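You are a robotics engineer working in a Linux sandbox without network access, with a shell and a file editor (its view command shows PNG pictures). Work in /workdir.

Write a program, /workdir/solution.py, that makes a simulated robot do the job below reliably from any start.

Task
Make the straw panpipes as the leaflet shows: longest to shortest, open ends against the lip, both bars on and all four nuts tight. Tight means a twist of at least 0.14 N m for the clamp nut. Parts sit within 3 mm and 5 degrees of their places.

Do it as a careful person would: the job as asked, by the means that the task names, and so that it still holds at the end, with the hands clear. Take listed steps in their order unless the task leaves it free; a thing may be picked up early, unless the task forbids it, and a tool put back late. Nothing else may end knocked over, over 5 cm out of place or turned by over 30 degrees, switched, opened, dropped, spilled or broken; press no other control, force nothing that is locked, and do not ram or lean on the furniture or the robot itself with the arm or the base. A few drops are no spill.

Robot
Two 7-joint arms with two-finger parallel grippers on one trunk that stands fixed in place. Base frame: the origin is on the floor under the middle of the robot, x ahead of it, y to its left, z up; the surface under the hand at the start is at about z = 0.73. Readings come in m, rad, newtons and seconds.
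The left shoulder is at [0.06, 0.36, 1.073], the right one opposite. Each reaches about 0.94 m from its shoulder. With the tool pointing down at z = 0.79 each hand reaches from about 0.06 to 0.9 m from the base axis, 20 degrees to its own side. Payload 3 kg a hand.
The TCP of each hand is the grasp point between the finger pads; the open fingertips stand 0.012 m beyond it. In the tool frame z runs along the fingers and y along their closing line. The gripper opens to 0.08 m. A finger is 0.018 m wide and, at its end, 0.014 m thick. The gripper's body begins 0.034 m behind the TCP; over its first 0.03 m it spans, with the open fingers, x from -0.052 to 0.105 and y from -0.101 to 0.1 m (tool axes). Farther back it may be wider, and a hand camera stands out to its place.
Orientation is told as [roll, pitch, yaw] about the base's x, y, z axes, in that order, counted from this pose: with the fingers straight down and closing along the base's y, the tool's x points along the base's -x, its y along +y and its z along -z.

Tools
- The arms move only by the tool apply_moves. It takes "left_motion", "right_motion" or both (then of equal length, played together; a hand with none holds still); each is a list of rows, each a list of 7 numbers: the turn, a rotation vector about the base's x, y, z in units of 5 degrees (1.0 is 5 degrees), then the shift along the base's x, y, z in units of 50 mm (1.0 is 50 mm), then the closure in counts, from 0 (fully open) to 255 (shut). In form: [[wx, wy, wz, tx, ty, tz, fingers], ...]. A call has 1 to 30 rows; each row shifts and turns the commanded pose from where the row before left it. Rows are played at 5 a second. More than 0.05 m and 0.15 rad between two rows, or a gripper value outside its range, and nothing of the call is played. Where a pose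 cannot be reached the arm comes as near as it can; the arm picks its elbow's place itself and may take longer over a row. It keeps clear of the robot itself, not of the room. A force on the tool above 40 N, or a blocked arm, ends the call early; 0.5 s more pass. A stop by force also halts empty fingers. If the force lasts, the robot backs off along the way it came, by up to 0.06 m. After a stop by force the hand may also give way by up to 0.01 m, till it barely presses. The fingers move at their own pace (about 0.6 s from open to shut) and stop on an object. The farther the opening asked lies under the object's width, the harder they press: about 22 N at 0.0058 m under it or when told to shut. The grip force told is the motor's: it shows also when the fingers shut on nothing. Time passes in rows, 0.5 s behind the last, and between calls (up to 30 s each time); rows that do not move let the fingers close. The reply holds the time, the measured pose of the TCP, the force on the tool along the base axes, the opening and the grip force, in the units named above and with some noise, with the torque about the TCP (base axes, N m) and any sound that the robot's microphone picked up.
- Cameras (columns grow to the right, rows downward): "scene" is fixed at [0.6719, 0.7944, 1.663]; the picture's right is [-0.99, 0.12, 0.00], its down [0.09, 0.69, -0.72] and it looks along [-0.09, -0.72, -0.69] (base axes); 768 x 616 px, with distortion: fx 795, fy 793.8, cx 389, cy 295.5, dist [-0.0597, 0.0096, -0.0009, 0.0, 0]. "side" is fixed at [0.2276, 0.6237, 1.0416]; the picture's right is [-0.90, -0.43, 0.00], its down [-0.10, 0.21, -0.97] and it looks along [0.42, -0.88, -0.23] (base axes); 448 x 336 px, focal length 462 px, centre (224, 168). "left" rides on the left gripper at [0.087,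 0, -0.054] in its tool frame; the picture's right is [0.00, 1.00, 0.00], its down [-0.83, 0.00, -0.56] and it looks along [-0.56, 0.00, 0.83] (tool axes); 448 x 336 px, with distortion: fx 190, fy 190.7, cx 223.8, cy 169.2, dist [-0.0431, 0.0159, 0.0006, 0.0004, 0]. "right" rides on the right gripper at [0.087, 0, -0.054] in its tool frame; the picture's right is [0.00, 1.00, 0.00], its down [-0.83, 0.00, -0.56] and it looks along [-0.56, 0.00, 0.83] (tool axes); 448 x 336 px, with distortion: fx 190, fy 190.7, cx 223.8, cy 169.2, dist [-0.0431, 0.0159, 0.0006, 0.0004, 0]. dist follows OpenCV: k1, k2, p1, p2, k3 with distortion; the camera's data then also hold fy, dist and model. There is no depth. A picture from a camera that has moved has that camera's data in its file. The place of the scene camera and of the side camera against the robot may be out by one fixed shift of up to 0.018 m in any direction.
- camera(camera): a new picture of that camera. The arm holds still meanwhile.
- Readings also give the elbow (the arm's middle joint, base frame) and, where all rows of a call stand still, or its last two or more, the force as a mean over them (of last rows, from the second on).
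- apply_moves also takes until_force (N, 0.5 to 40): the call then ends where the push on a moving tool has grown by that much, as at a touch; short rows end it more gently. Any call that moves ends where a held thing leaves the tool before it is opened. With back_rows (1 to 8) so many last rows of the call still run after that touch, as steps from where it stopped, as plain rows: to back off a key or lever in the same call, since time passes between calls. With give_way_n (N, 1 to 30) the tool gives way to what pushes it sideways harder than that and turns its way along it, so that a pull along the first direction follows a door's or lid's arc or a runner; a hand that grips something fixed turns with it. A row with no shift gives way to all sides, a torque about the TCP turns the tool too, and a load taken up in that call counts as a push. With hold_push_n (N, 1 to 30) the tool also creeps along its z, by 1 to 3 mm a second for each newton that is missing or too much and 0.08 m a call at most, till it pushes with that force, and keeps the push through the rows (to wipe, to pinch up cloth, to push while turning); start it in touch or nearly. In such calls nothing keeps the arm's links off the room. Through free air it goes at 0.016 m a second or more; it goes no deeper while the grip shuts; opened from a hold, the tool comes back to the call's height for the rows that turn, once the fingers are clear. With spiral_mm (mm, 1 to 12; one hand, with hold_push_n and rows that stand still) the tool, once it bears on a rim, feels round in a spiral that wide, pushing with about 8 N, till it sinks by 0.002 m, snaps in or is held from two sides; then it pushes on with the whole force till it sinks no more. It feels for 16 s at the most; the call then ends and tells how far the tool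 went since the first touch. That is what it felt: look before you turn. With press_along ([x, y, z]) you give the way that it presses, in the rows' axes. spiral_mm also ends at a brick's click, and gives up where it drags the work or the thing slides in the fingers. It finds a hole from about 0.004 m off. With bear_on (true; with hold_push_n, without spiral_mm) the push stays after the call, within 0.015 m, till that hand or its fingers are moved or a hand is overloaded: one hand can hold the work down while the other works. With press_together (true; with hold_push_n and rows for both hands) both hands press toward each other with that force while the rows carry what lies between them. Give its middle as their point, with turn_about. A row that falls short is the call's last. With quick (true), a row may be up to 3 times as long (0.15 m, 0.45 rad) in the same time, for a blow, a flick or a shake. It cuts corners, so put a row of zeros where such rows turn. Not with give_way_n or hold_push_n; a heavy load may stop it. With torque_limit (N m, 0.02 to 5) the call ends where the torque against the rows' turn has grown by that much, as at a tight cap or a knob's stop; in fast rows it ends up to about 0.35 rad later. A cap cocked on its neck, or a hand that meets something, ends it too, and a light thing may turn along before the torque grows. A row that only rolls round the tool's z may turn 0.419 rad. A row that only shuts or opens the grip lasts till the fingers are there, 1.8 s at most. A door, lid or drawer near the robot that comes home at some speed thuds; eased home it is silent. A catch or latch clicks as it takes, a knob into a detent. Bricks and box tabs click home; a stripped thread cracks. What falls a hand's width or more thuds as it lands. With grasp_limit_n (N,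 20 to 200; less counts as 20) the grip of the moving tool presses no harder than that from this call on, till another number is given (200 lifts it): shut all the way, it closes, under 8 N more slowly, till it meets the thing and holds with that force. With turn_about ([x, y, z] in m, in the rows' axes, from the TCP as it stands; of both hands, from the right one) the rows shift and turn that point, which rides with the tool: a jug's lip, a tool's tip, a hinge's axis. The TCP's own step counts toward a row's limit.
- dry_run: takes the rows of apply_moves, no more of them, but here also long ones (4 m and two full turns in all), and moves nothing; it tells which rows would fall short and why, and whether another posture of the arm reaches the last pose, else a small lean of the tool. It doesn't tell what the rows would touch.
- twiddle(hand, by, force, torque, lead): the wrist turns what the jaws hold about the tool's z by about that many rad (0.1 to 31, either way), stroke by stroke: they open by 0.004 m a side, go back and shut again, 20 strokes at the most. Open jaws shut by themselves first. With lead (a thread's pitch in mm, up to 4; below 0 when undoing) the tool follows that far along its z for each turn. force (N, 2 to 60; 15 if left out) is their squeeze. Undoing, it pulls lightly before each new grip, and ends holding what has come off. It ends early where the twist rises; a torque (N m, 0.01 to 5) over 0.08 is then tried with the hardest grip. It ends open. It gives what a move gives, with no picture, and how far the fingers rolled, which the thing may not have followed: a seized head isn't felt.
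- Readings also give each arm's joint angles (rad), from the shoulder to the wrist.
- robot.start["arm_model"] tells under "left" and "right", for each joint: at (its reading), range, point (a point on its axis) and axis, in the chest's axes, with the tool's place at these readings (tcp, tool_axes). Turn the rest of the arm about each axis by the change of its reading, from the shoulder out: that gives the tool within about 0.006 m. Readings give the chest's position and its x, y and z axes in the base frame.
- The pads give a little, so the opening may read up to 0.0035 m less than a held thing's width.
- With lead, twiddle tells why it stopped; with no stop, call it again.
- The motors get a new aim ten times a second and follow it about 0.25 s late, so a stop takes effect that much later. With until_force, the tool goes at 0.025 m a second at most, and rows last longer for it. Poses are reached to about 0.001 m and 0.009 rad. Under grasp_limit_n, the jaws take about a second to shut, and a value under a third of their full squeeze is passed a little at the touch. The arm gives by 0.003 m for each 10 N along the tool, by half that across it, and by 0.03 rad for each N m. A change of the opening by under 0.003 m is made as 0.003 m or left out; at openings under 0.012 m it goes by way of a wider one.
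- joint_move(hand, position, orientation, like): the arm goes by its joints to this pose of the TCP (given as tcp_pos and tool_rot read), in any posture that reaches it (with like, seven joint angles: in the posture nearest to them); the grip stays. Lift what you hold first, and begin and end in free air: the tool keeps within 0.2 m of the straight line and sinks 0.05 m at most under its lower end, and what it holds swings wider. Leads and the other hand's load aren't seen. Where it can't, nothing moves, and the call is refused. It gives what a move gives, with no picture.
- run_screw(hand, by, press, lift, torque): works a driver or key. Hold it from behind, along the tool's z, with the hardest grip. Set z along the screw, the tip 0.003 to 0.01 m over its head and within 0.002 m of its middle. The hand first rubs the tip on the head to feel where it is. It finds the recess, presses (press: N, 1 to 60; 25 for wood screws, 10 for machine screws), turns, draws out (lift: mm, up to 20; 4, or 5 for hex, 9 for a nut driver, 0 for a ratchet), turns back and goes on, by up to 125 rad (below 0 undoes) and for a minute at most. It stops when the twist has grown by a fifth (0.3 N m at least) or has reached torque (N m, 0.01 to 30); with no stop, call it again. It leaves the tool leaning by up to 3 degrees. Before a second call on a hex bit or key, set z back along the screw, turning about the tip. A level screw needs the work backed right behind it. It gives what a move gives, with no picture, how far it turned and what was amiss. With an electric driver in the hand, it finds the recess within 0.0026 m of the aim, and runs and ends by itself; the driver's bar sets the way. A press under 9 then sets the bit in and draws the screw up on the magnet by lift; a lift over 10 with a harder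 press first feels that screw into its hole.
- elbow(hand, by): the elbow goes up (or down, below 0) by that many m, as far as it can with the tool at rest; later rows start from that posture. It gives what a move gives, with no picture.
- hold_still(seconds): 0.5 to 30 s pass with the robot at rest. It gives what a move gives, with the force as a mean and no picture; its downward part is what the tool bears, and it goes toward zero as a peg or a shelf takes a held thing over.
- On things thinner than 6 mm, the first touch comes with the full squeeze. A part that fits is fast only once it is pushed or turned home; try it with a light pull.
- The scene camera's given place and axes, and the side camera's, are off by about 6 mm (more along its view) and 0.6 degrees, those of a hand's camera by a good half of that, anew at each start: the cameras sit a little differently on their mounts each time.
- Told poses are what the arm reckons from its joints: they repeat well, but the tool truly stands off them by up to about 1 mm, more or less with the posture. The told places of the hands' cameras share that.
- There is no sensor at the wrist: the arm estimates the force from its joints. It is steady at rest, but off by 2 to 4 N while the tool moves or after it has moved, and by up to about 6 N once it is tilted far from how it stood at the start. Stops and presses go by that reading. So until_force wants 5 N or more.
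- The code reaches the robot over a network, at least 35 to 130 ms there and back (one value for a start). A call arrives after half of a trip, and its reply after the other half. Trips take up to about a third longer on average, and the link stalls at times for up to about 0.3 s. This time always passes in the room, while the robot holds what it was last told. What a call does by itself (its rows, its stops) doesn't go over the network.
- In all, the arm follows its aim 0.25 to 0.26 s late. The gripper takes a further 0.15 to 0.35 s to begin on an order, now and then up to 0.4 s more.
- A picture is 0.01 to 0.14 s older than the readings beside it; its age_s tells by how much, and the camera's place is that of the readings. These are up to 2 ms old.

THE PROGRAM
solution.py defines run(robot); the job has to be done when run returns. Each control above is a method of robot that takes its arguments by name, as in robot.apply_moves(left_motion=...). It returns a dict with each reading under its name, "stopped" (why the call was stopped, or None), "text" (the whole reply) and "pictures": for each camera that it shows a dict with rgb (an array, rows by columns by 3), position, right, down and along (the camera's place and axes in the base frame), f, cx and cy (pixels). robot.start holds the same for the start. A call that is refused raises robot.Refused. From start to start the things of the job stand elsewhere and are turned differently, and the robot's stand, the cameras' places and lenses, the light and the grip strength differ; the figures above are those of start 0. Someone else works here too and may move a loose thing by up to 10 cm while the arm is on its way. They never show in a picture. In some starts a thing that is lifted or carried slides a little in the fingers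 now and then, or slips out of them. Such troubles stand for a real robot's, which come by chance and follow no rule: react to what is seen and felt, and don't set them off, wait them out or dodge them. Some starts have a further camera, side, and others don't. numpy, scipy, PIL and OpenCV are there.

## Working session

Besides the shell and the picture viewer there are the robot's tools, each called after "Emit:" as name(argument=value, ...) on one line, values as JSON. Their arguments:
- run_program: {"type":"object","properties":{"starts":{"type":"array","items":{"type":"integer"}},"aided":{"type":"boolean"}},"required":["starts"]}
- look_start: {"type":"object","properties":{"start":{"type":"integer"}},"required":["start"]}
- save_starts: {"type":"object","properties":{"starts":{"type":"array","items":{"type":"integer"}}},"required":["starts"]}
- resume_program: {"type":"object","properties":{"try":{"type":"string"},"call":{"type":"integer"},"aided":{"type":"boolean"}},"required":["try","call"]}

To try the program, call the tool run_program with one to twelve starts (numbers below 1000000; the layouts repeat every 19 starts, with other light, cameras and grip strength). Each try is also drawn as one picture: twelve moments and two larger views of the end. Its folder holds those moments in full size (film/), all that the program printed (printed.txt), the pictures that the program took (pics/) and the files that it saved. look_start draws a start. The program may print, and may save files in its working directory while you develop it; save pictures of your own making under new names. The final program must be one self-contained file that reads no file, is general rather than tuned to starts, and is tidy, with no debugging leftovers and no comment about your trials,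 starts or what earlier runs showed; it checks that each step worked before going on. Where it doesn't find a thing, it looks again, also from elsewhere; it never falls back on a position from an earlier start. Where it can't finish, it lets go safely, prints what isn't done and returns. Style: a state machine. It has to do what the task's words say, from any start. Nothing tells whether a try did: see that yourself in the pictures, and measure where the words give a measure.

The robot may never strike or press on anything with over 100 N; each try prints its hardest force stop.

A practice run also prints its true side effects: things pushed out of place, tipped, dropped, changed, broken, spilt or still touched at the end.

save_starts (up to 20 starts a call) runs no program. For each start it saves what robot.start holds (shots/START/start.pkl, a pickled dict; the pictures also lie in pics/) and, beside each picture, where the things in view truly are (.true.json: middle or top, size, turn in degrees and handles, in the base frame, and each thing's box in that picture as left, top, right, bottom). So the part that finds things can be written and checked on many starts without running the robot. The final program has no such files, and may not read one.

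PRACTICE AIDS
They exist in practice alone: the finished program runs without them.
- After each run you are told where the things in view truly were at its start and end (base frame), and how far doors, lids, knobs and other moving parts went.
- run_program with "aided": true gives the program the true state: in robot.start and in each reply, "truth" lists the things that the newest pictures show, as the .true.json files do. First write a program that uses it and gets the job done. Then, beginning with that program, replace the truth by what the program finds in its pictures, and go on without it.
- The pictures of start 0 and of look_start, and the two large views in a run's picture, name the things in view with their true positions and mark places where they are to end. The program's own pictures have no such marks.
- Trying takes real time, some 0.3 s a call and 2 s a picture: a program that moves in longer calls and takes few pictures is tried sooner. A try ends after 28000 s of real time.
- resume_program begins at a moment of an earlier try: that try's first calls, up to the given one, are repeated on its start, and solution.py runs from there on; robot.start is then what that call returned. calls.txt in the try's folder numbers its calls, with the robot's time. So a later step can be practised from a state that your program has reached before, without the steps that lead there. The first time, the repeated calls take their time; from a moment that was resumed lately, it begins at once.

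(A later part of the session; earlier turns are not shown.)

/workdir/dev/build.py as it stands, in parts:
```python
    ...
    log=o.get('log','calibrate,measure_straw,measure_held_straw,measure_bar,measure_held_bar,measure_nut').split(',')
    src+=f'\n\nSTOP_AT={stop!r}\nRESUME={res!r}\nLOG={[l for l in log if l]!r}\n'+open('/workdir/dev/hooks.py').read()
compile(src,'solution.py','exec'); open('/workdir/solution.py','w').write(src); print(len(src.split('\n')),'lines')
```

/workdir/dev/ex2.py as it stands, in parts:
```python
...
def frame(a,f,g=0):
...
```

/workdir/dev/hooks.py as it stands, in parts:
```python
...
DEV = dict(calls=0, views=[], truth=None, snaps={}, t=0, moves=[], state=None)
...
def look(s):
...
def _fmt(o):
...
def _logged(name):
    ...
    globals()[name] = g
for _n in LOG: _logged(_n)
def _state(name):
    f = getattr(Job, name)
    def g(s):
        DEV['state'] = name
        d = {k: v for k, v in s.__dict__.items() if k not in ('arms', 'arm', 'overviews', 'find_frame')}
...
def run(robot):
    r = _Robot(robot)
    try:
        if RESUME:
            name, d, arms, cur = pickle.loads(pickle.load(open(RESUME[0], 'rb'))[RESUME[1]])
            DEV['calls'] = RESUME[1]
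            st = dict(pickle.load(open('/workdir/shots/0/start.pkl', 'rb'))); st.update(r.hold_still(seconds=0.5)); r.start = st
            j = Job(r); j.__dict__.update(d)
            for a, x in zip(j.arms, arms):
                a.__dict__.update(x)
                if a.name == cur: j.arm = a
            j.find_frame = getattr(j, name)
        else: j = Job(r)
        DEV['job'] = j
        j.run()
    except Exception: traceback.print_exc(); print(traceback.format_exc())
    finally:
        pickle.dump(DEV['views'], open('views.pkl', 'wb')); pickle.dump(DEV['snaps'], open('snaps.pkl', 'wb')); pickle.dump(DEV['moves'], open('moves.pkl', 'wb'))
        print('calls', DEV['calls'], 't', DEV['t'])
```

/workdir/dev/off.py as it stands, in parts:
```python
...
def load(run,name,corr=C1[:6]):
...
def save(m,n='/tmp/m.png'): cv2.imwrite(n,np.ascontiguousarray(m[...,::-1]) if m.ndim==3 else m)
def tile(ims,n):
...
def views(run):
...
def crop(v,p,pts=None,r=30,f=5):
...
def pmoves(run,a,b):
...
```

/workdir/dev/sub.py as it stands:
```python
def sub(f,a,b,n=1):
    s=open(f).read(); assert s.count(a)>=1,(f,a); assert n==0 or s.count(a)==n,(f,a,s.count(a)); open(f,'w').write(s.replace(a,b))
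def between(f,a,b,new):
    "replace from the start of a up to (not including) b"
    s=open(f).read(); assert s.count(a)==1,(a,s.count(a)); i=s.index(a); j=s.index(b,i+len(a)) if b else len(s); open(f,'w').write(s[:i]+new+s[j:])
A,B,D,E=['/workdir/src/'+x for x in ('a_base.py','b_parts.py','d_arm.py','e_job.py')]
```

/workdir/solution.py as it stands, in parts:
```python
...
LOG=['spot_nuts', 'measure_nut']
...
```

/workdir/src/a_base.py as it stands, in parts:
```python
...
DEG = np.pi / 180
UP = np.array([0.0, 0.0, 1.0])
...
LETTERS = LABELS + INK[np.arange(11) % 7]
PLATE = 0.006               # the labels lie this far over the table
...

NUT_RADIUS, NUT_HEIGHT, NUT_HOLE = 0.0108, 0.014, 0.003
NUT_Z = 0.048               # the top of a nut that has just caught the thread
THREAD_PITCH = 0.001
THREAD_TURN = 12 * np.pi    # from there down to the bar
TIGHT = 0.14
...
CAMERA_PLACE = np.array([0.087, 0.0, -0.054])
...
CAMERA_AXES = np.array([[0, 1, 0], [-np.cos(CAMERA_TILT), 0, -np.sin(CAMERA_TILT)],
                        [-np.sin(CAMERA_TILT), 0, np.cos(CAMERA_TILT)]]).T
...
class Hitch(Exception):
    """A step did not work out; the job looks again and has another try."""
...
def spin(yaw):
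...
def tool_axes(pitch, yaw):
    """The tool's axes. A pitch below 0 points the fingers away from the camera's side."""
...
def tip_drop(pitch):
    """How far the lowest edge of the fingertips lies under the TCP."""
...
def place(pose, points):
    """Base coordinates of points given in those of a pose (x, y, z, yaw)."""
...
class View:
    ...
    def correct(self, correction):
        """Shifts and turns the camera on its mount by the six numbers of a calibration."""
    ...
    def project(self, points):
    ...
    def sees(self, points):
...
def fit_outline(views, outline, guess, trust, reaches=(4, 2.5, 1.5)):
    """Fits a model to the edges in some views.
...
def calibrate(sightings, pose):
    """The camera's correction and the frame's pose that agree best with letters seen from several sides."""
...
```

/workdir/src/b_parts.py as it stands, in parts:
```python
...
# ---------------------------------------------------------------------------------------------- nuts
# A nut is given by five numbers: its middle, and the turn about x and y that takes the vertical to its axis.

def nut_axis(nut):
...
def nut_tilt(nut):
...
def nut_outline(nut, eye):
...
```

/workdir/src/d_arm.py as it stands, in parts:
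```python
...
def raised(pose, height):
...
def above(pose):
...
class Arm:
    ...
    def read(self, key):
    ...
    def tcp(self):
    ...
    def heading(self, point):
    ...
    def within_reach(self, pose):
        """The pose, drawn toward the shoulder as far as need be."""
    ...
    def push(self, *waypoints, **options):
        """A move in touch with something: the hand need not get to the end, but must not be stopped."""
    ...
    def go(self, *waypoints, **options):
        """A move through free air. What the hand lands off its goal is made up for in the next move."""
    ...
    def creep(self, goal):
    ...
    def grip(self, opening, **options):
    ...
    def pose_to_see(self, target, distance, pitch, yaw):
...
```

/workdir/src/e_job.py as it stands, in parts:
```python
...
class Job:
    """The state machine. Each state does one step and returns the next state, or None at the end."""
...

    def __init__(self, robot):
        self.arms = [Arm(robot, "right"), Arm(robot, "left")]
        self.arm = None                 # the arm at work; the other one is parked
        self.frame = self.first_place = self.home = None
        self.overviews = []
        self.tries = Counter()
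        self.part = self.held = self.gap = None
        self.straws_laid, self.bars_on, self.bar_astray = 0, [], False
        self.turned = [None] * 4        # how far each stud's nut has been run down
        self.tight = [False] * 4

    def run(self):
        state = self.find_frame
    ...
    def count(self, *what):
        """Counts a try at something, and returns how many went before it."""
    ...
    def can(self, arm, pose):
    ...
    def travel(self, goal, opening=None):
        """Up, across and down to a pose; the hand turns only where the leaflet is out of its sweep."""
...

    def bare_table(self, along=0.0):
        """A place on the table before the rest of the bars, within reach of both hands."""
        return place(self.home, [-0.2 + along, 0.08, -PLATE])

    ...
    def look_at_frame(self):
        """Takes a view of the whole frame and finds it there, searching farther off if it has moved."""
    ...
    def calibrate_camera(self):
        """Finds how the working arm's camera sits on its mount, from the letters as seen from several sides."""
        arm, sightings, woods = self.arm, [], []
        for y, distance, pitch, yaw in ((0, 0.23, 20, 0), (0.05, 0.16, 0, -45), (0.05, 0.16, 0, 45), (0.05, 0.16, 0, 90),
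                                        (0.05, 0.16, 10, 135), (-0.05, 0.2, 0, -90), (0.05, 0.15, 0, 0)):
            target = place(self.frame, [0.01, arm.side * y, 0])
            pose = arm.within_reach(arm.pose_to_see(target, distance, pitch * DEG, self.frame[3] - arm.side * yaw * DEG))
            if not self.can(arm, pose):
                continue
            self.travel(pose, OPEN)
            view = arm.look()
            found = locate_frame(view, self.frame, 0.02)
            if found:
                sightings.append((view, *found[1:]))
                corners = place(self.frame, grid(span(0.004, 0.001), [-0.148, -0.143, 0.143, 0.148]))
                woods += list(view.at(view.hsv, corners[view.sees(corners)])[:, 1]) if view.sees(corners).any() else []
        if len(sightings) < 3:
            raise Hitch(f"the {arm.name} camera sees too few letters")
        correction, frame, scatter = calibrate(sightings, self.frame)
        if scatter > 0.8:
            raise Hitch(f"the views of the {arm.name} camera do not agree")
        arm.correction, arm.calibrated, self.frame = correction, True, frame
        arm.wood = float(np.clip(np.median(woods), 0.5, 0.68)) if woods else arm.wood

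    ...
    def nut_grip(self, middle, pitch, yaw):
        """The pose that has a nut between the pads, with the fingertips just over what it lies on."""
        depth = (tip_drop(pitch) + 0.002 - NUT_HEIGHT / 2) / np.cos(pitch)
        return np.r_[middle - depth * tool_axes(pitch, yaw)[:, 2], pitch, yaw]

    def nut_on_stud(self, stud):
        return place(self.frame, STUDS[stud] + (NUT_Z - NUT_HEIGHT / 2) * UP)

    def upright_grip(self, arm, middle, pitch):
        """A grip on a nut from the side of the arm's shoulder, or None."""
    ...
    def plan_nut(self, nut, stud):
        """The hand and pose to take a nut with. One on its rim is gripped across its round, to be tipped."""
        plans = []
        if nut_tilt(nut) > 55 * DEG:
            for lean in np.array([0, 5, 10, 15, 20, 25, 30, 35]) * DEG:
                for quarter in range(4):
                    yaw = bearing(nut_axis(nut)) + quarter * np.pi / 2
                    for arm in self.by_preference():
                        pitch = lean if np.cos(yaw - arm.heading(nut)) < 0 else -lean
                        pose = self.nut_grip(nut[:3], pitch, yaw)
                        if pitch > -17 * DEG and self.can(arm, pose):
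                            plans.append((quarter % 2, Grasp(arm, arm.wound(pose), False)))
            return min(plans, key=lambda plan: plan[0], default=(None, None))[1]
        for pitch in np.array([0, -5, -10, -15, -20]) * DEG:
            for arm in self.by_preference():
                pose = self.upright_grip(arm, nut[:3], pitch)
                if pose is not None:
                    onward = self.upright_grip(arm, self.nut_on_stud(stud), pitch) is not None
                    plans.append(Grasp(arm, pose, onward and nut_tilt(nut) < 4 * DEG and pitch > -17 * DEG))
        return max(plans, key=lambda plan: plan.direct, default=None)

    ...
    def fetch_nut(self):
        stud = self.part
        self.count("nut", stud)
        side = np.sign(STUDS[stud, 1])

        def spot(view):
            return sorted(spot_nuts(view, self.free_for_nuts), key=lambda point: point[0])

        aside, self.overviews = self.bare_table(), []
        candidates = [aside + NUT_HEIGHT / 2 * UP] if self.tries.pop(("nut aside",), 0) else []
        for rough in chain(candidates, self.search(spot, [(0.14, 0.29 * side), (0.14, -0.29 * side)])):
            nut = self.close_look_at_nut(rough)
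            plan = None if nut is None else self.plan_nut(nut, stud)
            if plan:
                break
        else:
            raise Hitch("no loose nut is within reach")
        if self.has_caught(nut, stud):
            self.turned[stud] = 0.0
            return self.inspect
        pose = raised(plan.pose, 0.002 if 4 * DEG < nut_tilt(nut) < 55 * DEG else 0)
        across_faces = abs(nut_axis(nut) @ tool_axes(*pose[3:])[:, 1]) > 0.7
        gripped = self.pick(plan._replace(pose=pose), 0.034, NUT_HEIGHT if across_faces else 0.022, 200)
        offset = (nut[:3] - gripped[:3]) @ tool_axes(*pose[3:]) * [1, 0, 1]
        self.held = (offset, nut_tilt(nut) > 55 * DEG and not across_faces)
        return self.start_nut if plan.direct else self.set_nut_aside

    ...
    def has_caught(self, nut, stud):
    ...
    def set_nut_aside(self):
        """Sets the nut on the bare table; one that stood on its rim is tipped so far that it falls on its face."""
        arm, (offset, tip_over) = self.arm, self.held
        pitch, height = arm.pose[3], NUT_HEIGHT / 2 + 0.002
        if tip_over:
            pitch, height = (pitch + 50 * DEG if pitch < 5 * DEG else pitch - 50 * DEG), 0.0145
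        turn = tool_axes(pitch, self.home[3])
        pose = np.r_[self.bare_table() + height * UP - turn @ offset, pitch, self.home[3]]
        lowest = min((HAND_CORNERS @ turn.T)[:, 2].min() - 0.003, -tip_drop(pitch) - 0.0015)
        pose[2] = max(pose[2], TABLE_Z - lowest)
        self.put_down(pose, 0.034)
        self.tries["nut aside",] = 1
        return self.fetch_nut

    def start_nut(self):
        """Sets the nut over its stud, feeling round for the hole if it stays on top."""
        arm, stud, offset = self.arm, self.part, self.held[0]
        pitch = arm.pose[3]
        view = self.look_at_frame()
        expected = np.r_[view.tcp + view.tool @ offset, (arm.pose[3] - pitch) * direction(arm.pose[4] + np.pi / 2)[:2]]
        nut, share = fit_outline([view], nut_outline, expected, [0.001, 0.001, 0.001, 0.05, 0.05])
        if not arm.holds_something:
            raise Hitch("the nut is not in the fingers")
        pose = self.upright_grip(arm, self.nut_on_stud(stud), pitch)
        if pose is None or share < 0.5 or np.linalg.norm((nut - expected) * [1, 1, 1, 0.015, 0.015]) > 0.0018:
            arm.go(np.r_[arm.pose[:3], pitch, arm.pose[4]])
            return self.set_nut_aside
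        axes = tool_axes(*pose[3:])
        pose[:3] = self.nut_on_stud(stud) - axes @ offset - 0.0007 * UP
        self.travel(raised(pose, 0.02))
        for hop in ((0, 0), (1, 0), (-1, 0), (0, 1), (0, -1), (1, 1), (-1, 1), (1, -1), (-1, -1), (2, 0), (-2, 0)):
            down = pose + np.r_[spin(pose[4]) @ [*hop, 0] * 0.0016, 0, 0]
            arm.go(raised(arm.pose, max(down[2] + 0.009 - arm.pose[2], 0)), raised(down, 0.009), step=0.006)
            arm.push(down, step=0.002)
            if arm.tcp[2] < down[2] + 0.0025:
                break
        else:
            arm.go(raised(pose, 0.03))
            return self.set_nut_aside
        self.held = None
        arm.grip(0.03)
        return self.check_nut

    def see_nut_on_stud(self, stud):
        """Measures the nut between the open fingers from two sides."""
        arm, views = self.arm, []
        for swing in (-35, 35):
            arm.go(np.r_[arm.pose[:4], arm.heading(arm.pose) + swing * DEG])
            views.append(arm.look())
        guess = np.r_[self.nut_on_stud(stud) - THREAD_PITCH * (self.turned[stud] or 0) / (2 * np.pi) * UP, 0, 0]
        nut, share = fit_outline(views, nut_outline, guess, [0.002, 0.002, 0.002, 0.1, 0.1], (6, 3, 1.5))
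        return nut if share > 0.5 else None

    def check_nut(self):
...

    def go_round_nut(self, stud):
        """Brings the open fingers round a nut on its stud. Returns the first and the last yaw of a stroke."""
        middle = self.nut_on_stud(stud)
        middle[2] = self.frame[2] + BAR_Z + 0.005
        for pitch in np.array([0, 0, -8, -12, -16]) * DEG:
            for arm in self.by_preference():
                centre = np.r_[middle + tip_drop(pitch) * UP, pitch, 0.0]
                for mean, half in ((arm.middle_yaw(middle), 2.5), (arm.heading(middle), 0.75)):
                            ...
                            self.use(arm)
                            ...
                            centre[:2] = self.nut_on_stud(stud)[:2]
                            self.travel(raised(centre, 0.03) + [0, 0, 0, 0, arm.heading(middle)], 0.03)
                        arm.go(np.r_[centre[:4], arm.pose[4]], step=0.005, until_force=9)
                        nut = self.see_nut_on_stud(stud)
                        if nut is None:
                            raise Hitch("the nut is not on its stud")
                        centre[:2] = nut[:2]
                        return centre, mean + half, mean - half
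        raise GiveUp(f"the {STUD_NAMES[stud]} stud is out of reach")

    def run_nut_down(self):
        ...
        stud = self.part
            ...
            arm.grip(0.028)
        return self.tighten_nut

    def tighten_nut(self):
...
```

View /tmp/m.png

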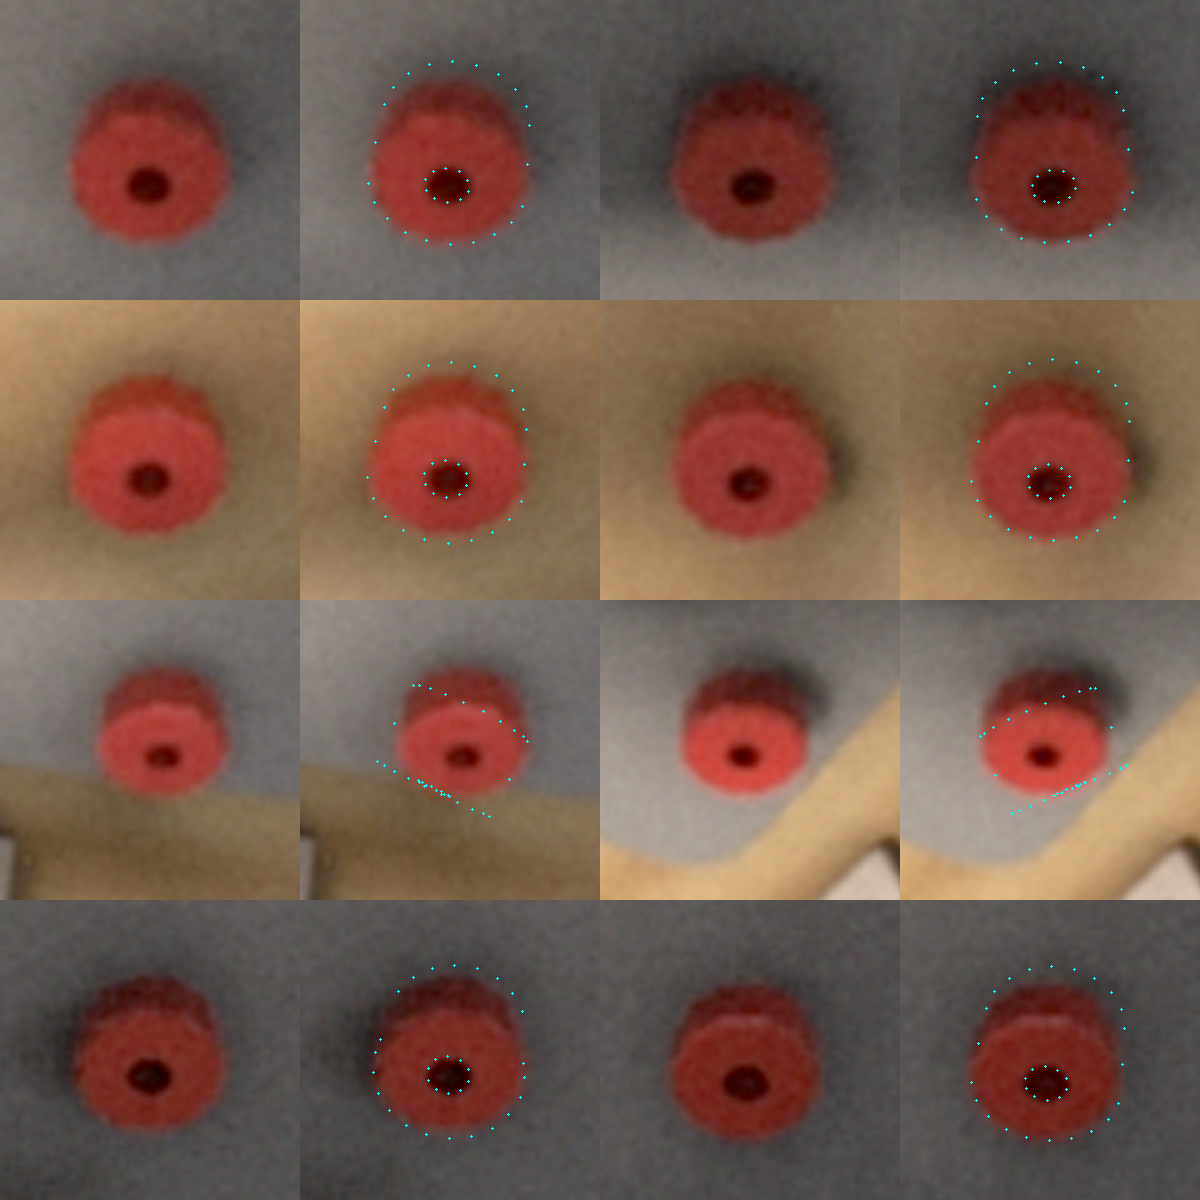

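```bash
cd /workdir; cat > /tmp/a.py <<'EOF'
exec(open('/workdir/dev/off.py').read())
V=views('023')
def ol(v,eye):
    global NUT_RADIUS,NUT_HEIGHT,NUT_HOLE
    NUT_RADIUS,NUT_HEIGHT,NUT_HOLE=v[3:6]
    return nut_outline(np.r_[v[:3]-[0,0,v[4]/2],0,0],eye)
for a,b,r in ((431,435,[.7562,.0765,.750]),(448,452,[.389,-.14,.744]),(474,476,[.798,.025,.750]),(518,522,[.7327,-.5181,.750]),(569,573,[.388,-.1406,.772])):
    print([x*1000 for x in fit_outline([V[a],V[b]],ol,np.r_[r,.0108,.010,.003],[.003,.003,.003,.001,.003,.001])])
ims=[crop(V[k],np.array(p)) for k,p in ((488,[.387,-.14,.745]),(492,[.387,-.14,.745]),(535,[.387,-.14,.755]),(539,[.387,-.14,.755]))]
ims+=[crop(V[k],V[k].tcp+V[k].tool@[0,0,0.006],r=50,f=3) for k in (581,588,590,590)]
P=load('012','pics6.pkl'); print(len(P))
ims+=[crop(v,v.tcp+v.tool@[0,0,0.006],r=50,f=3) for v in P[::max(1,len(P)//4)][:4]]
save(tile(ims,4))
EOF
python3 /tmp/a.py
```

```text
[array([756.6004,  76.2351, 749.5737,  10.1601,  10.6405,   2.778 ]), np.float64(953.125)]
[array([ 388.4544, -140.3682,  743.3629,   10.2401,   10.2112,    2.8228]), np.float64(921.875)]
[array([797.6158,  25.0046, 749.5999,  10.0592,  10.3163,   2.6223]), np.float64(1000.0)]
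[array([ 732.3177, -518.7123,  749.9557,   10.2137,   10.3116,    2.9503]), np.float64(968.75)]
[array([ 387.7673, -140.6627,  771.6142,   10.1863,    9.9771,    2.9618]), np.float64(843.75)]
20
```

View /tmp/m.png

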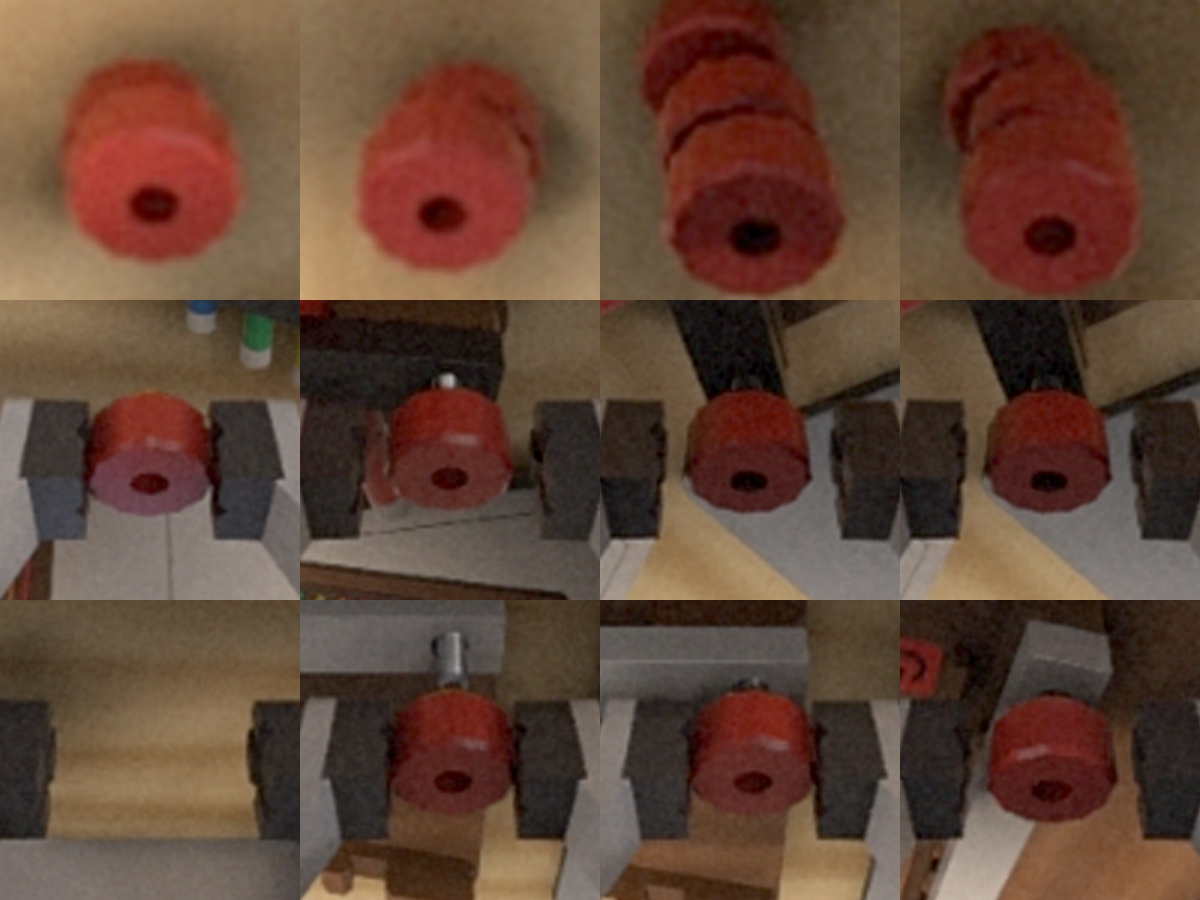

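```bash
cd /workdir; cat > /tmp/a.py <<'EOF'
exec(open('/workdir/dev/off.py').read())
V=views('023'); v0=V[405]
import copy
rng=np.random.default_rng(0)
fr=np.array([0.632,-0.22,0.736,0])
def mk(x,y,d,p,yaw):
    v=copy.copy(v0); ax=tool_axes(p*DEG,yaw*DEG); v.tool=ax
    v.tcp=place(fr,[x,y,0])-ax@(d*CAMERA_AXES[:,2]+CAMERA_PLACE); return v
def trial(S):
    si=[]
    for s in S:
        v=mk(*s); t=v.tcp.copy(); v.tcp=t+rng.normal(0,0.00025,3); v.correct(np.zeros(6))
        P=place(fr,LETTERS); ok=v.sees(P)&(np.linalg.norm(P-v.eye,axis=1)<0.3); px=v.project(P)[ok]+rng.normal(0,.1,(ok.sum(),2)); v.tcp=t
        if ok.sum()>=3: si.append((v,list(np.flatnonzero(ok)),px))
    c,f,s=calibrate(si,fr); return np.r_[c,f-fr]*1000,[len(x[1]) for x in si],[round(x[0].tcp[2],3) for x in si]
sets={'old':[(.01,-y,d,p,w) for y,d,p,w in ((0,.23,20,0),(.05,.16,0,-45),(.05,.16,0,45),(.05,.16,0,90),(.05,.16,10,135),(-.05,.2,0,-90),(.05,.15,0,0))],
'new':[(0,0,.26,20,0),(0.03,.15,.17,0,0),(0.03,-.15,.17,0,0),(0,-.15,.17,0,90),(0,.12,.17,0,90),(0,0,.17,10,140),(0,.1,.2,0,-80),(0.0,0,.17,0,0)],
'new2':[(0,0,.26,20,0),(0.0,.17,.17,0,-30),(0.0,-.17,.17,0,30),(0,-.17,.17,0,90),(0,.13,.17,0,90),(0,0,.17,10,140),(0,.17,.2,0,-80),(0.06,0,.17,0,0)],
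'new3':[(0,0,.26,20,0),(0.0,.17,.17,0,-45),(0.0,-.19,.17,0,45),(0,-.19,.17,0,90),(0,.13,.17,0,90),(0,-0.1,.17,0,140),(0,-.13,.17,0,-70),(-0.05,0,.17,0,0)]}
for k,S in sets.items():
    R=[trial(S) for _ in range(40)]; print(k,np.std([r[0] for r in R],0).round(2),R[0][1:])
EOF
python3 /tmp/a.py
```

```text
old [0.39 0.31 0.27 1.53 1.72 2.65 0.12 0.15 0.22 2.85] ([11, 9, 8, 11, 7, 9, 11], [np.float64(0.878), np.float64(0.814), np.float64(0.814), np.float64(0.814), np.float64(0.814), np.float64(0.847), np.float64(0.806)])
new [0.23 0.37 0.27 1.96 1.02 0.85 0.13 0.12 0.17 0.99] ([11, 7, 7, 6, 5, 9, 7, 11], [np.float64(0.908), np.float64(0.823), np.float64(0.823), np.float64(0.823), np.float64(0.823), np.float64(0.823), np.float64(0.847), np.float64(0.823)])
new2 [0.29 0.31 0.19 1.28 1.34 0.71 0.12 0.16 0.12 0.81] ([11, 5, 3, 5, 5, 9, 4, 11], [np.float64(0.908), np.float64(0.823), np.float64(0.823), np.float64(0.823), np.float64(0.823), np.float64(0.823), np.float64(0.847), np.float64(0.823)])
new3 [0.31 0.41 0.22 1.94 1.65 0.99 0.09 0.11 0.12 1.12] ([11, 3, 5, 5, 5, 5, 11], [np.float64(0.908), np.float64(0.823), np.float64(0.823), np.float64(0.823), np.float64(0.823), np.float64(0.823), np.float64(0.823)])
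```

```bash
cd /workdir; python3 - <<'EOF'
exec(open('/workdir/dev/sub.py').read())
between(A,'NUT_RADIUS, NUT_HEIGHT, NUT_HOLE','THREAD_PITCH','''NUT_RADIUS, KNOB, NUT_HOLE = 0.0102, 0.010, 0.0029
NUT_STAND = 0.009           # from the middle of a nut's red knob down to the foot of its brass collar
NUT_Z = 0.043               # the middle of the knob of a nut that has just caught the thread
''')
sub(B,"# A nut is given by five numbers: its middle, and","# A nut is given by five numbers: the middle of its knob, and")
sub(B,"NUT_HEIGHT","KNOB",0)
sub(E,"depth = (tip_drop(pitch) + 0.002 - NUT_HEIGHT / 2) / np.cos(pitch)","depth = (tip_drop(pitch) + 0.002 - NUT_STAND) / np.cos(pitch)")
sub(E,"(NUT_Z - NUT_HEIGHT / 2) * UP","NUT_Z * UP")
between(E,"        for y, distance, pitch, yaw in ((0, 0.23","            if not self.can(arm, pose):",'''        mirror = -arm.side
        for x, y, distance, pitch, yaw in self.CALIBRATION_VIEWS:
            target = place(self.frame, [x, mirror * y, 0])
            pose = arm.within_reach(arm.pose_to_see(target, distance, pitch * DEG, self.frame[3] + mirror * yaw * DEG))
''')
sub(E,'''
    def __init__(self, robot):
        self.arms''','''    # For the right arm: the place looked at on the frame, the distance, and the hand's pitch and yaw in degrees.
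    CALIBRATION_VIEWS = [(0, 0, 0.26, 20, 0), (0, 0.15, 0.2, 0, -70), (0, 0.16, 0.17, 0, -20), (0, 0.13, 0.17, 0, 90),
                         (0, 0, 0.17, 10, 140), (0, -0.17, 0.17, 0, 90), (0, -0.16, 0.17, 0, 20), (0.05, 0, 0.17, 0, 0)]

    def __init__(self, robot):
        self.arms''')
sub(E,"nut_tilt(nut) < 4 * DEG and pitch","nut_tilt(nut) < 5 * DEG and pitch")
sub(E,"if 4 * DEG < nut_tilt(nut) < 55 * DEG","if 5 * DEG < nut_tilt(nut) < 55 * DEG")
sub(E,"NUT_HEIGHT if across_faces else 0.022","KNOB + 0.004 if across_faces else 0.0215")
sub(E,'''        aside, self.overviews = self.bare_table(), []
        candidates = [aside + NUT_HEIGHT / 2 * UP] if self.tries.pop(("nut aside",), 0) else []
''','''        candidates, self.put_aside, self.overviews = self.put_aside, [], []
''')
sub(E,"        self.tight = [False] * 4\n","        self.tight = [False] * 4\n        self.put_aside = []             # the place of a nut that has just been set down\n")
sub(E,"pitch, height = arm.pose[3], NUT_HEIGHT / 2 + 0.002","spot = self.bare_table(0.0, 0.05 * (self.count(\"nut aside\", self.part) % 3 - 1))\n        pitch, height = arm.pose[3], NUT_STAND + 0.002")
sub(E,"pose = np.r_[self.bare_table() + height * UP","pose = np.r_[spot + height * UP")
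sub(E,'''        self.tries["nut aside",] = 1
''','''        self.put_aside = [spot + NUT_STAND * UP]
''')
sub(E,"def bare_table(self, along=0.0):","def bare_table(self, x=0.0, y=0.0):")
sub(E,"[-0.2 + along, 0.08, -PLATE]","[-0.2 + x, 0.08 + y, -PLATE]")
between(E,"    def start_nut(self):","    def go_round_nut(self",'''    def start_nut(self):
        """Sets the nut over its stud, feeling round for the hole if it stays on top."""
        arm, stud, offset = self.arm, self.part, self.held[0]
        pitch = arm.pose[3]
        view = self.look_at_frame()
        if not arm.holds_something:
            raise Hitch("the nut is not in the fingers")
        shift = measure_held_nut(view, offset, pitch)
        pose = self.upright_grip(arm, self.nut_on_stud(stud), pitch)
        if pose is None or shift is None:
            arm.go(np.r_[arm.pose[:3], pitch, arm.pose[4]])
            return self.set_nut_aside
        pose[:3] = self.nut_on_stud(stud) - tool_axes(*pose[3:]) @ (offset + shift) - 0.0007 * UP
        self.travel(raised(pose, 0.009))
        for hop in ((0, 0), (1, 0), (-1, 0), (0, 1), (0, -1), (1, 1), (-1, 1), (1, -1), (-1, -1), (2, 0), (-2, 0)):
            down = pose + np.r_[spin(pose[4]) @ [*hop, 0] * 0.0016, 0, 0]
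            arm.go(raised(arm.pose, max(down[2] + 0.009 - arm.pose[2], 0)), raised(down, 0.009), step=0.005)
            arm.push(down, step=0.002)
            if arm.tcp[2] < down[2] + 0.0025:
                self.held = None
                arm.grip(0.03)
                return self.run_nut_down
        return self.set_nut_aside

    def see_nut_on_stud(self, stud):
        """Measures the nut between the open fingers from two sides."""
        arm, views = self.arm, []
        for swing in (-35, 35):
            arm.go(np.r_[arm.pose[:4], arm.heading(arm.pose) + swing * DEG], step=0.005)
            views.append(arm.look())
        guess = np.r_[self.nut_on_stud(stud) - THREAD_PITCH * (self.turned[stud] or 0) / (2 * np.pi) * UP, 0, 0]
        nut, share = fit_outline(views, nut_outline, guess, [0.002, 0.002, 0.002, 0.1, 0.1], (6, 3, 1.5))
        if share < 0.5 or not self.has_caught(nut, stud):
            self.turned[stud] = None
            raise Hitch("the nut has not caught the thread")
        self.turned[stud] = self.turned[stud] or 0.0
        return nut

''')
sub(E,'''                            self.travel(raised(centre, 0.03) + [0, 0, 0, 0, arm.heading(middle)], 0.03)
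                        arm.go(np.r_[centre[:4], arm.pose[4]], step=0.005, until_force=9)
                        nut = self.see_nut_on_stud(stud)
                        if nut is None:
                            raise Hitch("the nut is not on its stud")
                        centre[:2] = nut[:2]
''','''                            self.travel(above(centre) + [0, 0, 0, 0, arm.heading(middle)], 0.03)
                        arm.creep(np.r_[centre[:4], arm.pose[4]])
                        centre[:2] = self.see_nut_on_stud(stud)[:2]
''')
open(B,'a').write('''

def measure_held_nut(view, offset, pitch):
    """How far the nut in the fingers lies off an offset in the tool's axes; None if it has slid or tipped."""
    axis = view.tool @ tool_axes(pitch, 0)[2]
    lean = np.cross(UP, axis)
    expected = np.r_[view.tcp + view.tool @ offset, lean[:2] / np.sinc(np.arccos(axis[2]) / np.pi)]
    nut, share = fit_outline([view], nut_outline, expected, [0.001, 0.001, 0.0001, 0.03, 0.03])
    shift = (nut - expected)[:3] @ view.tool * [1, 0, 1]
    return shift if share > 0.5 and np.linalg.norm(shift) < 0.002 and nut_axis(nut) @ axis > np.cos(7 * DEG) else None
''')
sub(A,"THREAD_TURN = 12 * np.pi ","THREAD_TURN = 34.0 ")
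H='/workdir/dev/hooks.py'
sub(H,"DEV['job'] = j\n","DEV['job'] = j\n        j.__dict__.setdefault('put_aside', [])\n")
EOF
python3 dev/build.py stop=square_frame,fetch_nut:1 resume=022:402 log=spot_nuts,measure_nut,measure_held_nut,calibrate,frame_yaw
```

```text
1687 lines
```

Emit:
resume_program(try="022_start0", call=402, aided=true)

```text
start 0: the program ran to its end; ended at 824 s after 270 calls; force stops 0; side effects: none; picture: runs/024_start0/film.png
truly, at the start (base frame, m): panpipe frame middle [0.724, -0.22, 0.752], turned -90.0 degrees; long straw pipe middle [0.652, -0.478, 0.75], turned -89.0 degrees; long straw pipe middle [0.643, 0.121, 0.75], turned -90.0 degrees; long straw pipe middle [0.631, -0.605, 0.75], turned -89.0 degrees; long straw pipe middle [0.628, 0.205, 0.75], turned -90.0 degrees; long straw pipe middle [0.619, 0.037, 0.75], turned -90.0 degrees; long straw pipe middle [0.608, -0.521, 0.749], turned -89.0 degrees; long straw pipe middle [0.604, -0.005, 0.75], turned -90.0 degrees; short straw pipe middle [0.6, 0.163, 0.75], turned -90.0 degrees; short straw pipe middle [0.592, -0.563, 0.75], turned -89.0 degrees; short straw pipe middle [0.589, 0.079, 0.75], turned -90.0 degrees; short straw pipe middle [0.583, -0.437, 0.75], turned -89.0 degrees; clamp bar middle [0.541, -0.22, 0.748], turned -88.0 degrees; clamp bar middle [0.585, -0.219, 0.748], turned -88.0 degrees; clamp nut middle [0.798, 0.025, 0.743], turned -90.0 degrees; clamp nut middle [0.824, -0.501, 0.738], turned -47.0 degrees
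truly, at the end (base frame, m): panpipe frame middle [0.673, -0.216, 0.752], turned -92.0 degrees; long straw pipe middle [0.713, -0.097, 0.748], turned -92.0 degrees; long straw pipe middle [0.7, -0.12, 0.748], turned -92.0 degrees; long straw pipe middle [0.689, -0.144, 0.748], turned -92.0 degrees; long straw pipe middle [0.682, -0.168, 0.748], turned -92.0 degrees; long straw pipe middle [0.672, -0.192, 0.748], turned -92.0 degrees; long straw pipe middle [0.663, -0.215, 0.748], turned -92.0 degrees; long straw pipe middle [0.655, -0.239, 0.748], turned -92.0 degrees; short straw pipe middle [0.651, -0.263, 0.748], turned -92.0 degrees; short straw pipe middle [0.645, -0.286, 0.748], turned 88.0 degrees; short straw pipe middle [0.638, -0.31, 0.748], turned -92.0 degrees; short straw pipe middle [0.635, -0.334, 0.748], turned -92.0 degrees; clamp bar middle [0.612, -0.214, 0.759], turned -92.0 degrees; clamp bar middle [0.707, -0.217, 0.759], turned -111.0 degrees; clamp nut middle [0.798, 0.025, 0.743], turned -90.0 degrees; clamp nut middle [0.824, -0.501, 0.738], turned -47.0 degrees
, -219.2, 735.9, -2.4] 172.6)
     427 measure_nut [756.7, 76.2, 744.5, 32.7, 55.0]
[433 t=623] start_nut 0 left 
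     435 measure_held_nut [-0.7, 0.0, -0.1]
[440 t=634] run_nut_down 0 left 
[479 t=709] tighten_nut 0 right 
     483 frame_yaw -4.0
     485 frame_yaw -4.0
     487 frame_yaw -4.0
     489 frame_yaw -1.4
     491 frame_yaw -1.4
     493 frame_yaw -1.4
     495 frame_yaw -1.4
     497 frame_yaw -1.4
     499 frame_yaw -1.4
     501 frame_yaw -1.4
     503 frame_yaw -1.4
     505 frame_yaw -1.4
     507 frame_yaw -1.4
     509 frame_yaw -1.4
     511 frame_yaw -1.4
     513 frame_yaw -1.4
     515 frame_yaw -1.4
     517 frame_yaw -1.4
     519 frame_yaw -1.4
     521 frame_yaw -1.4
     523 frame_yaw -1.4
     525 frame_yaw -1.4
     532 frame_yaw -4.0
     534 frame_yaw -4.0
     536 frame_yaw -1.4
     538 frame_yaw -4.0
     540 frame_yaw -4.0
     542 frame_yaw -1.4
     544 frame_yaw -4.0
     546 frame_yaw -1.4
     548 frame_yaw -1.4
     550 frame_yaw -4.0
     552 frame_yaw -1.4
     554 frame_yaw -1.4
     556 frame_yaw -1.4
     558 frame_yaw -1.4
     560 frame_yaw -1.4
     562 frame_yaw -1.4
     564 frame_yaw -4.0
     566 frame_yaw -4.0
     568 frame_yaw -1.4
     570 frame_yaw -1.4
     572 frame_yaw -1.4
     574 frame_yaw -4.0
     581 frame_yaw -4.0
     583 frame_yaw -4.0
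     585 frame_yaw -4.0
     587 frame_yaw -1.4
     589 frame_yaw -4.0
     591 frame_yaw -1.4
     593 frame_yaw -1.4
     595 frame_yaw -1.4
     597 frame_yaw -4.0
     599 frame_yaw -1.4
     601 frame_yaw -1.4
     603 frame_yaw -1.4
     605 frame_yaw -1.4
     607 frame_yaw -1.4
     609 frame_yaw -1.4
     611 frame_yaw -1.4
     613 frame_yaw -4.0
     615 frame_yaw -1.4
     617 frame_yaw -4.0
     619 frame_yaw -4.0
     621 frame_yaw -4.0
     623 frame_yaw -4.0
     630 frame_yaw -4.0
     632 frame_yaw -4.0
     634 frame_yaw -4.0
     636 frame_yaw -4.0
     638 frame_yaw -4.0
     640 frame_yaw -4.0
     642 frame_yaw -4.0
     644 frame_yaw -4.0
     646 frame_yaw -4.0
     648 frame_yaw -4.0
     650 frame_yaw -4.0
     652 frame_yaw -4.0
     654 frame_yaw -4.0
     656 frame_yaw -4.0
     658 frame_yaw -4.0
     660 frame_yaw -4.0
     662 frame_yaw -4.0
     664 frame_yaw -6.6
     666 frame_yaw -35.4
The rear left nut is tight; 0.05 N m stayed on the hand.
[669 t=821] inspect 0 right 
[672 t=824] fetch_nut 1 right [582.2, -213.5, 735.9, -30.5]
Not done: the front left nut, the rear right nut, the front right nut.
calls 672 t 823.7
```

```bash
cd /workdir; cat > /tmp/a.py <<'EOF'
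exec(open('/workdir/dev/off.py').read())
pmoves('024',436,440);pmoves('024',445,458); pmoves('024',624,670)
EOF
python3 /tmp/a.py | cut -c1-150 | sed 's/tighten_nut//; s/run_nut_down/rd/'; head -c 600 runs/024*/printed.txt; grep -a -i "moving\|went\|turn" runs/024*/printed.txt | head
```

```text
436 start_nut l [ 0.759 -0.071  0.82  -0.175 -0.552] err [ 0.4 -0.   0.8] [ 2. -3. -1.] F [-0.1  2.3  1.4] Tz 0.07 w 19.9 
437 start_nut l [ 0.759 -0.071  0.794 -0.175 -0.552] err [-0.1 -0.5 -0.8] [ 2.  1. -1.] F [0.3 0.7 1.8] Tz 0.21 w 19.9 
438 start_nut l [ 0.759 -0.071  0.794 -0.175 -0.552] err [-0.1 -0.5 -0.7] [ 2.  1. -1.] F [0.3 0.7 1.8] Tz 0.21 w 19.9 
439 start_nut l [ 0.759 -0.071  0.785 -0.175 -0.552] err [0.7 0.7 0.3] [ 0.  1. -1.] F [-0.1  1.8  2.1] Tz 0.14 w 19.9 
440 start_nut l [ 0.759 -0.071  0.785 -0.175 -0.552] err [0.7 0.6 0.4] [ 0.  1. -1.] F [0.3 0.9 2.3] Tz 0.14 w 29.7 
445 rd r [ 0.76  -0.071  0.82   0.     0.391] err [ 0.1 -0.3 -0.4] [ 4. -2. -2.] F [-0.5 -1.6  2.1] Tz 0.03 w 29.7 
446 rd r [ 0.76  -0.071  0.781  0.     0.391] err [ 0.  -0.1  0.1] [ 4. -2. -4.] F [-0.6  0.3  1.9] Tz 0.06 w 29.7 
447 rd r [ 0.76  -0.071  0.781  0.    -0.22 ] err [ 0.1 -0.1  0. ] [-2. -2. -2.] F [-0.3 -1.8  2. ] Tz 0.09 w 29.7 
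449 rd r [ 0.76  -0.072  0.781  0.     1.002] err [ 0.4 -0.1 -0.3] [ 2. -4.  5.] F [-0.4 -0.1  0.6] Tz 0.05 w 29.7 
451 rd r [ 0.761 -0.071  0.781  0.     1.002] err [-0.1 -0.1 -0.3] [ 2. -5.  2.] F [-0.4 -0.1  0.7] Tz 0.05 w 29.7 
452 rd r [ 0.761 -0.072  0.781  0.     3.676] err [0.1 0.6 1.3] [ 2. -5. 12.] F [-0.6 -0.3  1.6] Tz 0.08 w 29.7 
453 rd r [ 0.761 -0.072  0.781  0.     3.676] err [-0.   0.2  1. ] [ 2. -7.  0.] F [-0.7 -1.1  1.7] Tz 0.11 w 21.3 
454 rd r [ 0.761 -0.072  0.781  0.    -1.324] err [-0.1  0.4  0. ] [ 0. -7. -1.] F [-1.6 -0.9  1.5] Tz 0.02 w 21.3 
455 rd r [ 0.761 -0.072  0.781  0.    -1.324] err [-0.2 -0.1  0.5] [ 0. -7.  1.] F [-1.5  0.2  2.1] Tz 0.02 w 28.3 
456 rd r [ 0.761 -0.072  0.781  0.     3.676] err [ 0.1 -0.2  0.2] [ 0. -3.  5.] F [-2.5 -2.6  2.4] Tz 0.13 w 28.3 
457 rd r [ 0.761 -0.072  0.781  0.     3.676] err [-0.2  0.5  1. ] [ 2. -2.  3.] F [0.1 0.1 2.6] Tz 0.16 w 21.0 
458 rd r [ 0.761 -0.072  0.781  0.    -1.324] err [-0.3 -0.   0.4] [ 0. -2. -6.] F [-2.8  0.1  1.2] Tz 0.12 w 21.0 
624  r [ 0.76  -0.072  0.778  0.    -0.329] err [0.6 0.8 2.1] [ 3. -7.  8.] F [-3.1  1.9  6.5] Tz 0.16 w 19.9 
625  r [ 0.76  -0.072  0.778  0.    -0.329] err [0.2 0.5 0. ] [ 3. -7.  8.] F [-1.4 -0.6  1. ] Tz 0.18 w 28.0 
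626  r [ 0.76  -0.072  0.778  0.    -0.329] err [0.3 0.5 0.2] [ 3. -7.  8.] F [-1.4 -0.6  1. ] Tz 0.17 w 28.0 
627  r [ 0.761 -0.072  0.781  0.     1.141] err [-0.6  0.1  0.4] [-2. -7.  2.] F [-0.4 -0.3  1.9] Tz 0.05 w 28.0 
628  r [ 0.76  -0.072  0.781  0.     1.141] err [-0.2  0.1  0.2] [-2. -7.  2.] F [-0.5 -0.3  2. ] Tz 0.06 w 20.3 
629  r [ 0.76  -0.072  0.778  0.     1.141] err [0.  0.4 2.6] [-2. -8.  2.] F [-2.8 -0.9  7.3] Tz 0.08 w 19.9 
631  r [ 0.76  -0.072  0.778  0.     1.071] err [0.  0.5 2.6] [-2. -9.  9.] F [-2.1 -2.8  7.2] Tz 0.11 w 19.9 
633  r [ 0.76  -0.072  0.778  0.     1.001] err [0.  0.5 2.6] [-2. -8.  8.] F [-1.3 -2.6  7.1] Tz 0.17 w 19.9 
635  r [ 0.76  -0.072  0.778  0.     0.931] err [0.1 0.5 2.6] [ -2. -10.   8.] F [-2.1 -1.   9.2] Tz 0.15 w 19.9 
637  r [ 0.76  -0.072  0.778  0.     0.861] err [0.1 0.5 2.6] [ -2. -11.   9.] F [-1.  -1.9  8.8] Tz 0.16 w 19.9 
639  r [ 0.76  -0.072  0.778  0.     0.791] err [0.3 0.6 2.3] [ 2. -8.  7.] F [-2.5 -0.6  9. ] Tz 0.14 w 19.9 
641  r [ 0.76  -0.072  0.778  0.     0.721] err [0.3 0.6 2.3] [ 2. -9.  3.] F [-3.9 -1.2  9.2] Tz 0.18 w 19.9 
643  r [ 0.76  -0.072  0.778  0.     0.651] err [0.4 0.6 2.2] [ 2. -8.  5.] F [-3.  -0.8  8.3] Tz 0.18 w 19.9 
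645  r [ 0.76  -0.072  0.778  0.     0.581] err [0.4 0.7 2.2] [ 0. -9.  7.] F [-3.6 -1.4  7.7] Tz 0.15 w 19.9 
647  r [ 0.76  -0.072  0.778  0.     0.511] err [0.4 0.7 2.2] [ 0. -9.  6.] F [-1.8 -1.6  6.7] Tz 0.04 w 19.9 
649  r [ 0.76  -0.072  0.778  0.     0.441] err [0.5 0.7 2.2] [  0. -11.   2.] F [-0.8 -1.9  6.8] Tz 0.11 w 19.9 
651  r [ 0.76  -0.072  0.778  0.     0.371] err [0.6 0.8 2.2] [ 2. -7.  6.] F [-3.4 -2.6  8.6] Tz 0.09 w 19.9 
653  r [ 0.76  -0.072  0.778  0.     0.301] err [0.7 0.8 2.2] [ 2. -7.  8.] F [-3.1 -2.3  7.1] Tz 0.19 w 19.9 
655  r [ 0.76  -0.072  0.778  0.     0.231] err [0.7 0.8 2.2] [ 2. -9. 12.] F [-0.1  0.7  4.7] Tz 0.27 w 19.9 
657  r [ 0.76  -0.072  0.778  0.     0.161] err [0.7 0.8 2.2] [  2. -11.  13.] F [-0.8  0.1  7.3] Tz 0.24 w 19.9 
659  r [ 0.76  -0.072  0.778  0.     0.091] err [1.  0.4 2.3] [ 4. -7.  8.] F [-1.2 -2.2  5.4] Tz 0.33 w 19.9 
661  r [ 0.76  -0.072  0.778  0.     0.021] err [1.  0.4 2.3] [  2. -10.  12.] F [ 0.4 -2.   6.5] Tz 0.36 w 19.9 
663  r [ 0.76  -0.072  0.778  0.    -0.049] err [0.9 0.4 2.2] [  3. -11.  18.] F [ 0.9 -1.3  4.4] Tz 0.46 w 19.9 
665  r [ 0.76  -0.072  0.778  0.    -0.119] err [0.5 0.6 2.2] [ 3. -9. 14.] F [-0.2 -0.7  3.9] Tz 0.35 w 19.9 
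667  r [ 0.76  -0.072  0.778  0.    -0.119] err [0.5 0.5 2.2] [ 3. -9. 13.] F [-2.1  0.8  6.1] Tz 0.21 w 19.9 
668  r [ 0.76  -0.072  0.778  0.    -0.119] err [0.5 0.5 2.2] [ 3. -9. 13.] F [-0.9 -1.2  1.3] Tz 0.15 w 28.0 
669  r [ 0.76  -0.072  0.778  0.    -0.119] err [0.5 0.5 2.2] [ 3. -9. 13.] F [-0.9 -1.1  1.2] Tz 0.16 w 28.0 
670 inspect r [ 0.76  -0.072  0.82   0.    -0.119] err [ 0.  -0.2 -1. ] [ 4. -8.  4.] F [-0.4 -0.8  2.3] Tz 0.12 w 28.0 
[403 t=578] fetch_nut 0 right [587.2, -220.1, 736.0, 0.8]
     405 spot_nuts ([758.7, 77.6, 743.0] [800.7, 23.6, 743.0])
     420 calibrate ([0.1, -0.6, 5.5, 2.5, -5.6, 1.5] [587.3, -219.2, 735.9, -2.4] 172.6)
     427 measure_nut [756.7, 76.2, 744.5, 32.7, 55.0]
[433 t=623] start_nut 0 left 
     435 measure_held_nut [-0.7, 0.0, -0.1]
[440 t=634] run_nut_down 0 left 
[479 t=709] tighten_nut 0 right 
     483 frame_yaw -4.0
     485 frame_yaw -4.0
     487 frame_yaw -4.0
     489 frame_yaw -1.4
     491 frame_yaw -1.4
     493 frame_yaw -1.4
     495 frame_yaw -1.4
     497 frame_yaw -1.4
    
```

```bash
cd /workdir; python3 - <<'EOF'
exec(open('/workdir/dev/sub.py').read())
sub(A,"THREAD_TURN = 34.0 ","THREAD_TURN = 36.5 ")
sub(E,"""        return self.tighten_nut
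""","""        self.see_nut_on_stud(stud)
        return self.tighten_nut
""")
H='/workdir/dev/hooks.py'
sub(H,"for _n in LOG: _logged(_n)","""for _n in LOG: _logged(_n)
_see = Job.see_nut_on_stud
def _see2(s, stud):
    o = _see(s, stud); print('    ', DEV['calls'], 'nut on stud, off', _fmt(o[:3] - s.nut_on_stud(stud)), _fmt(o[3:]), 'turned', s.turned[stud]); return o
Job.see_nut_on_stud = _see2""")
EOF
python3 dev/build.py resume=024:672 log=spot_nuts,measure_nut,measure_held_nut,calibrate
```

```text
1692 lines
```

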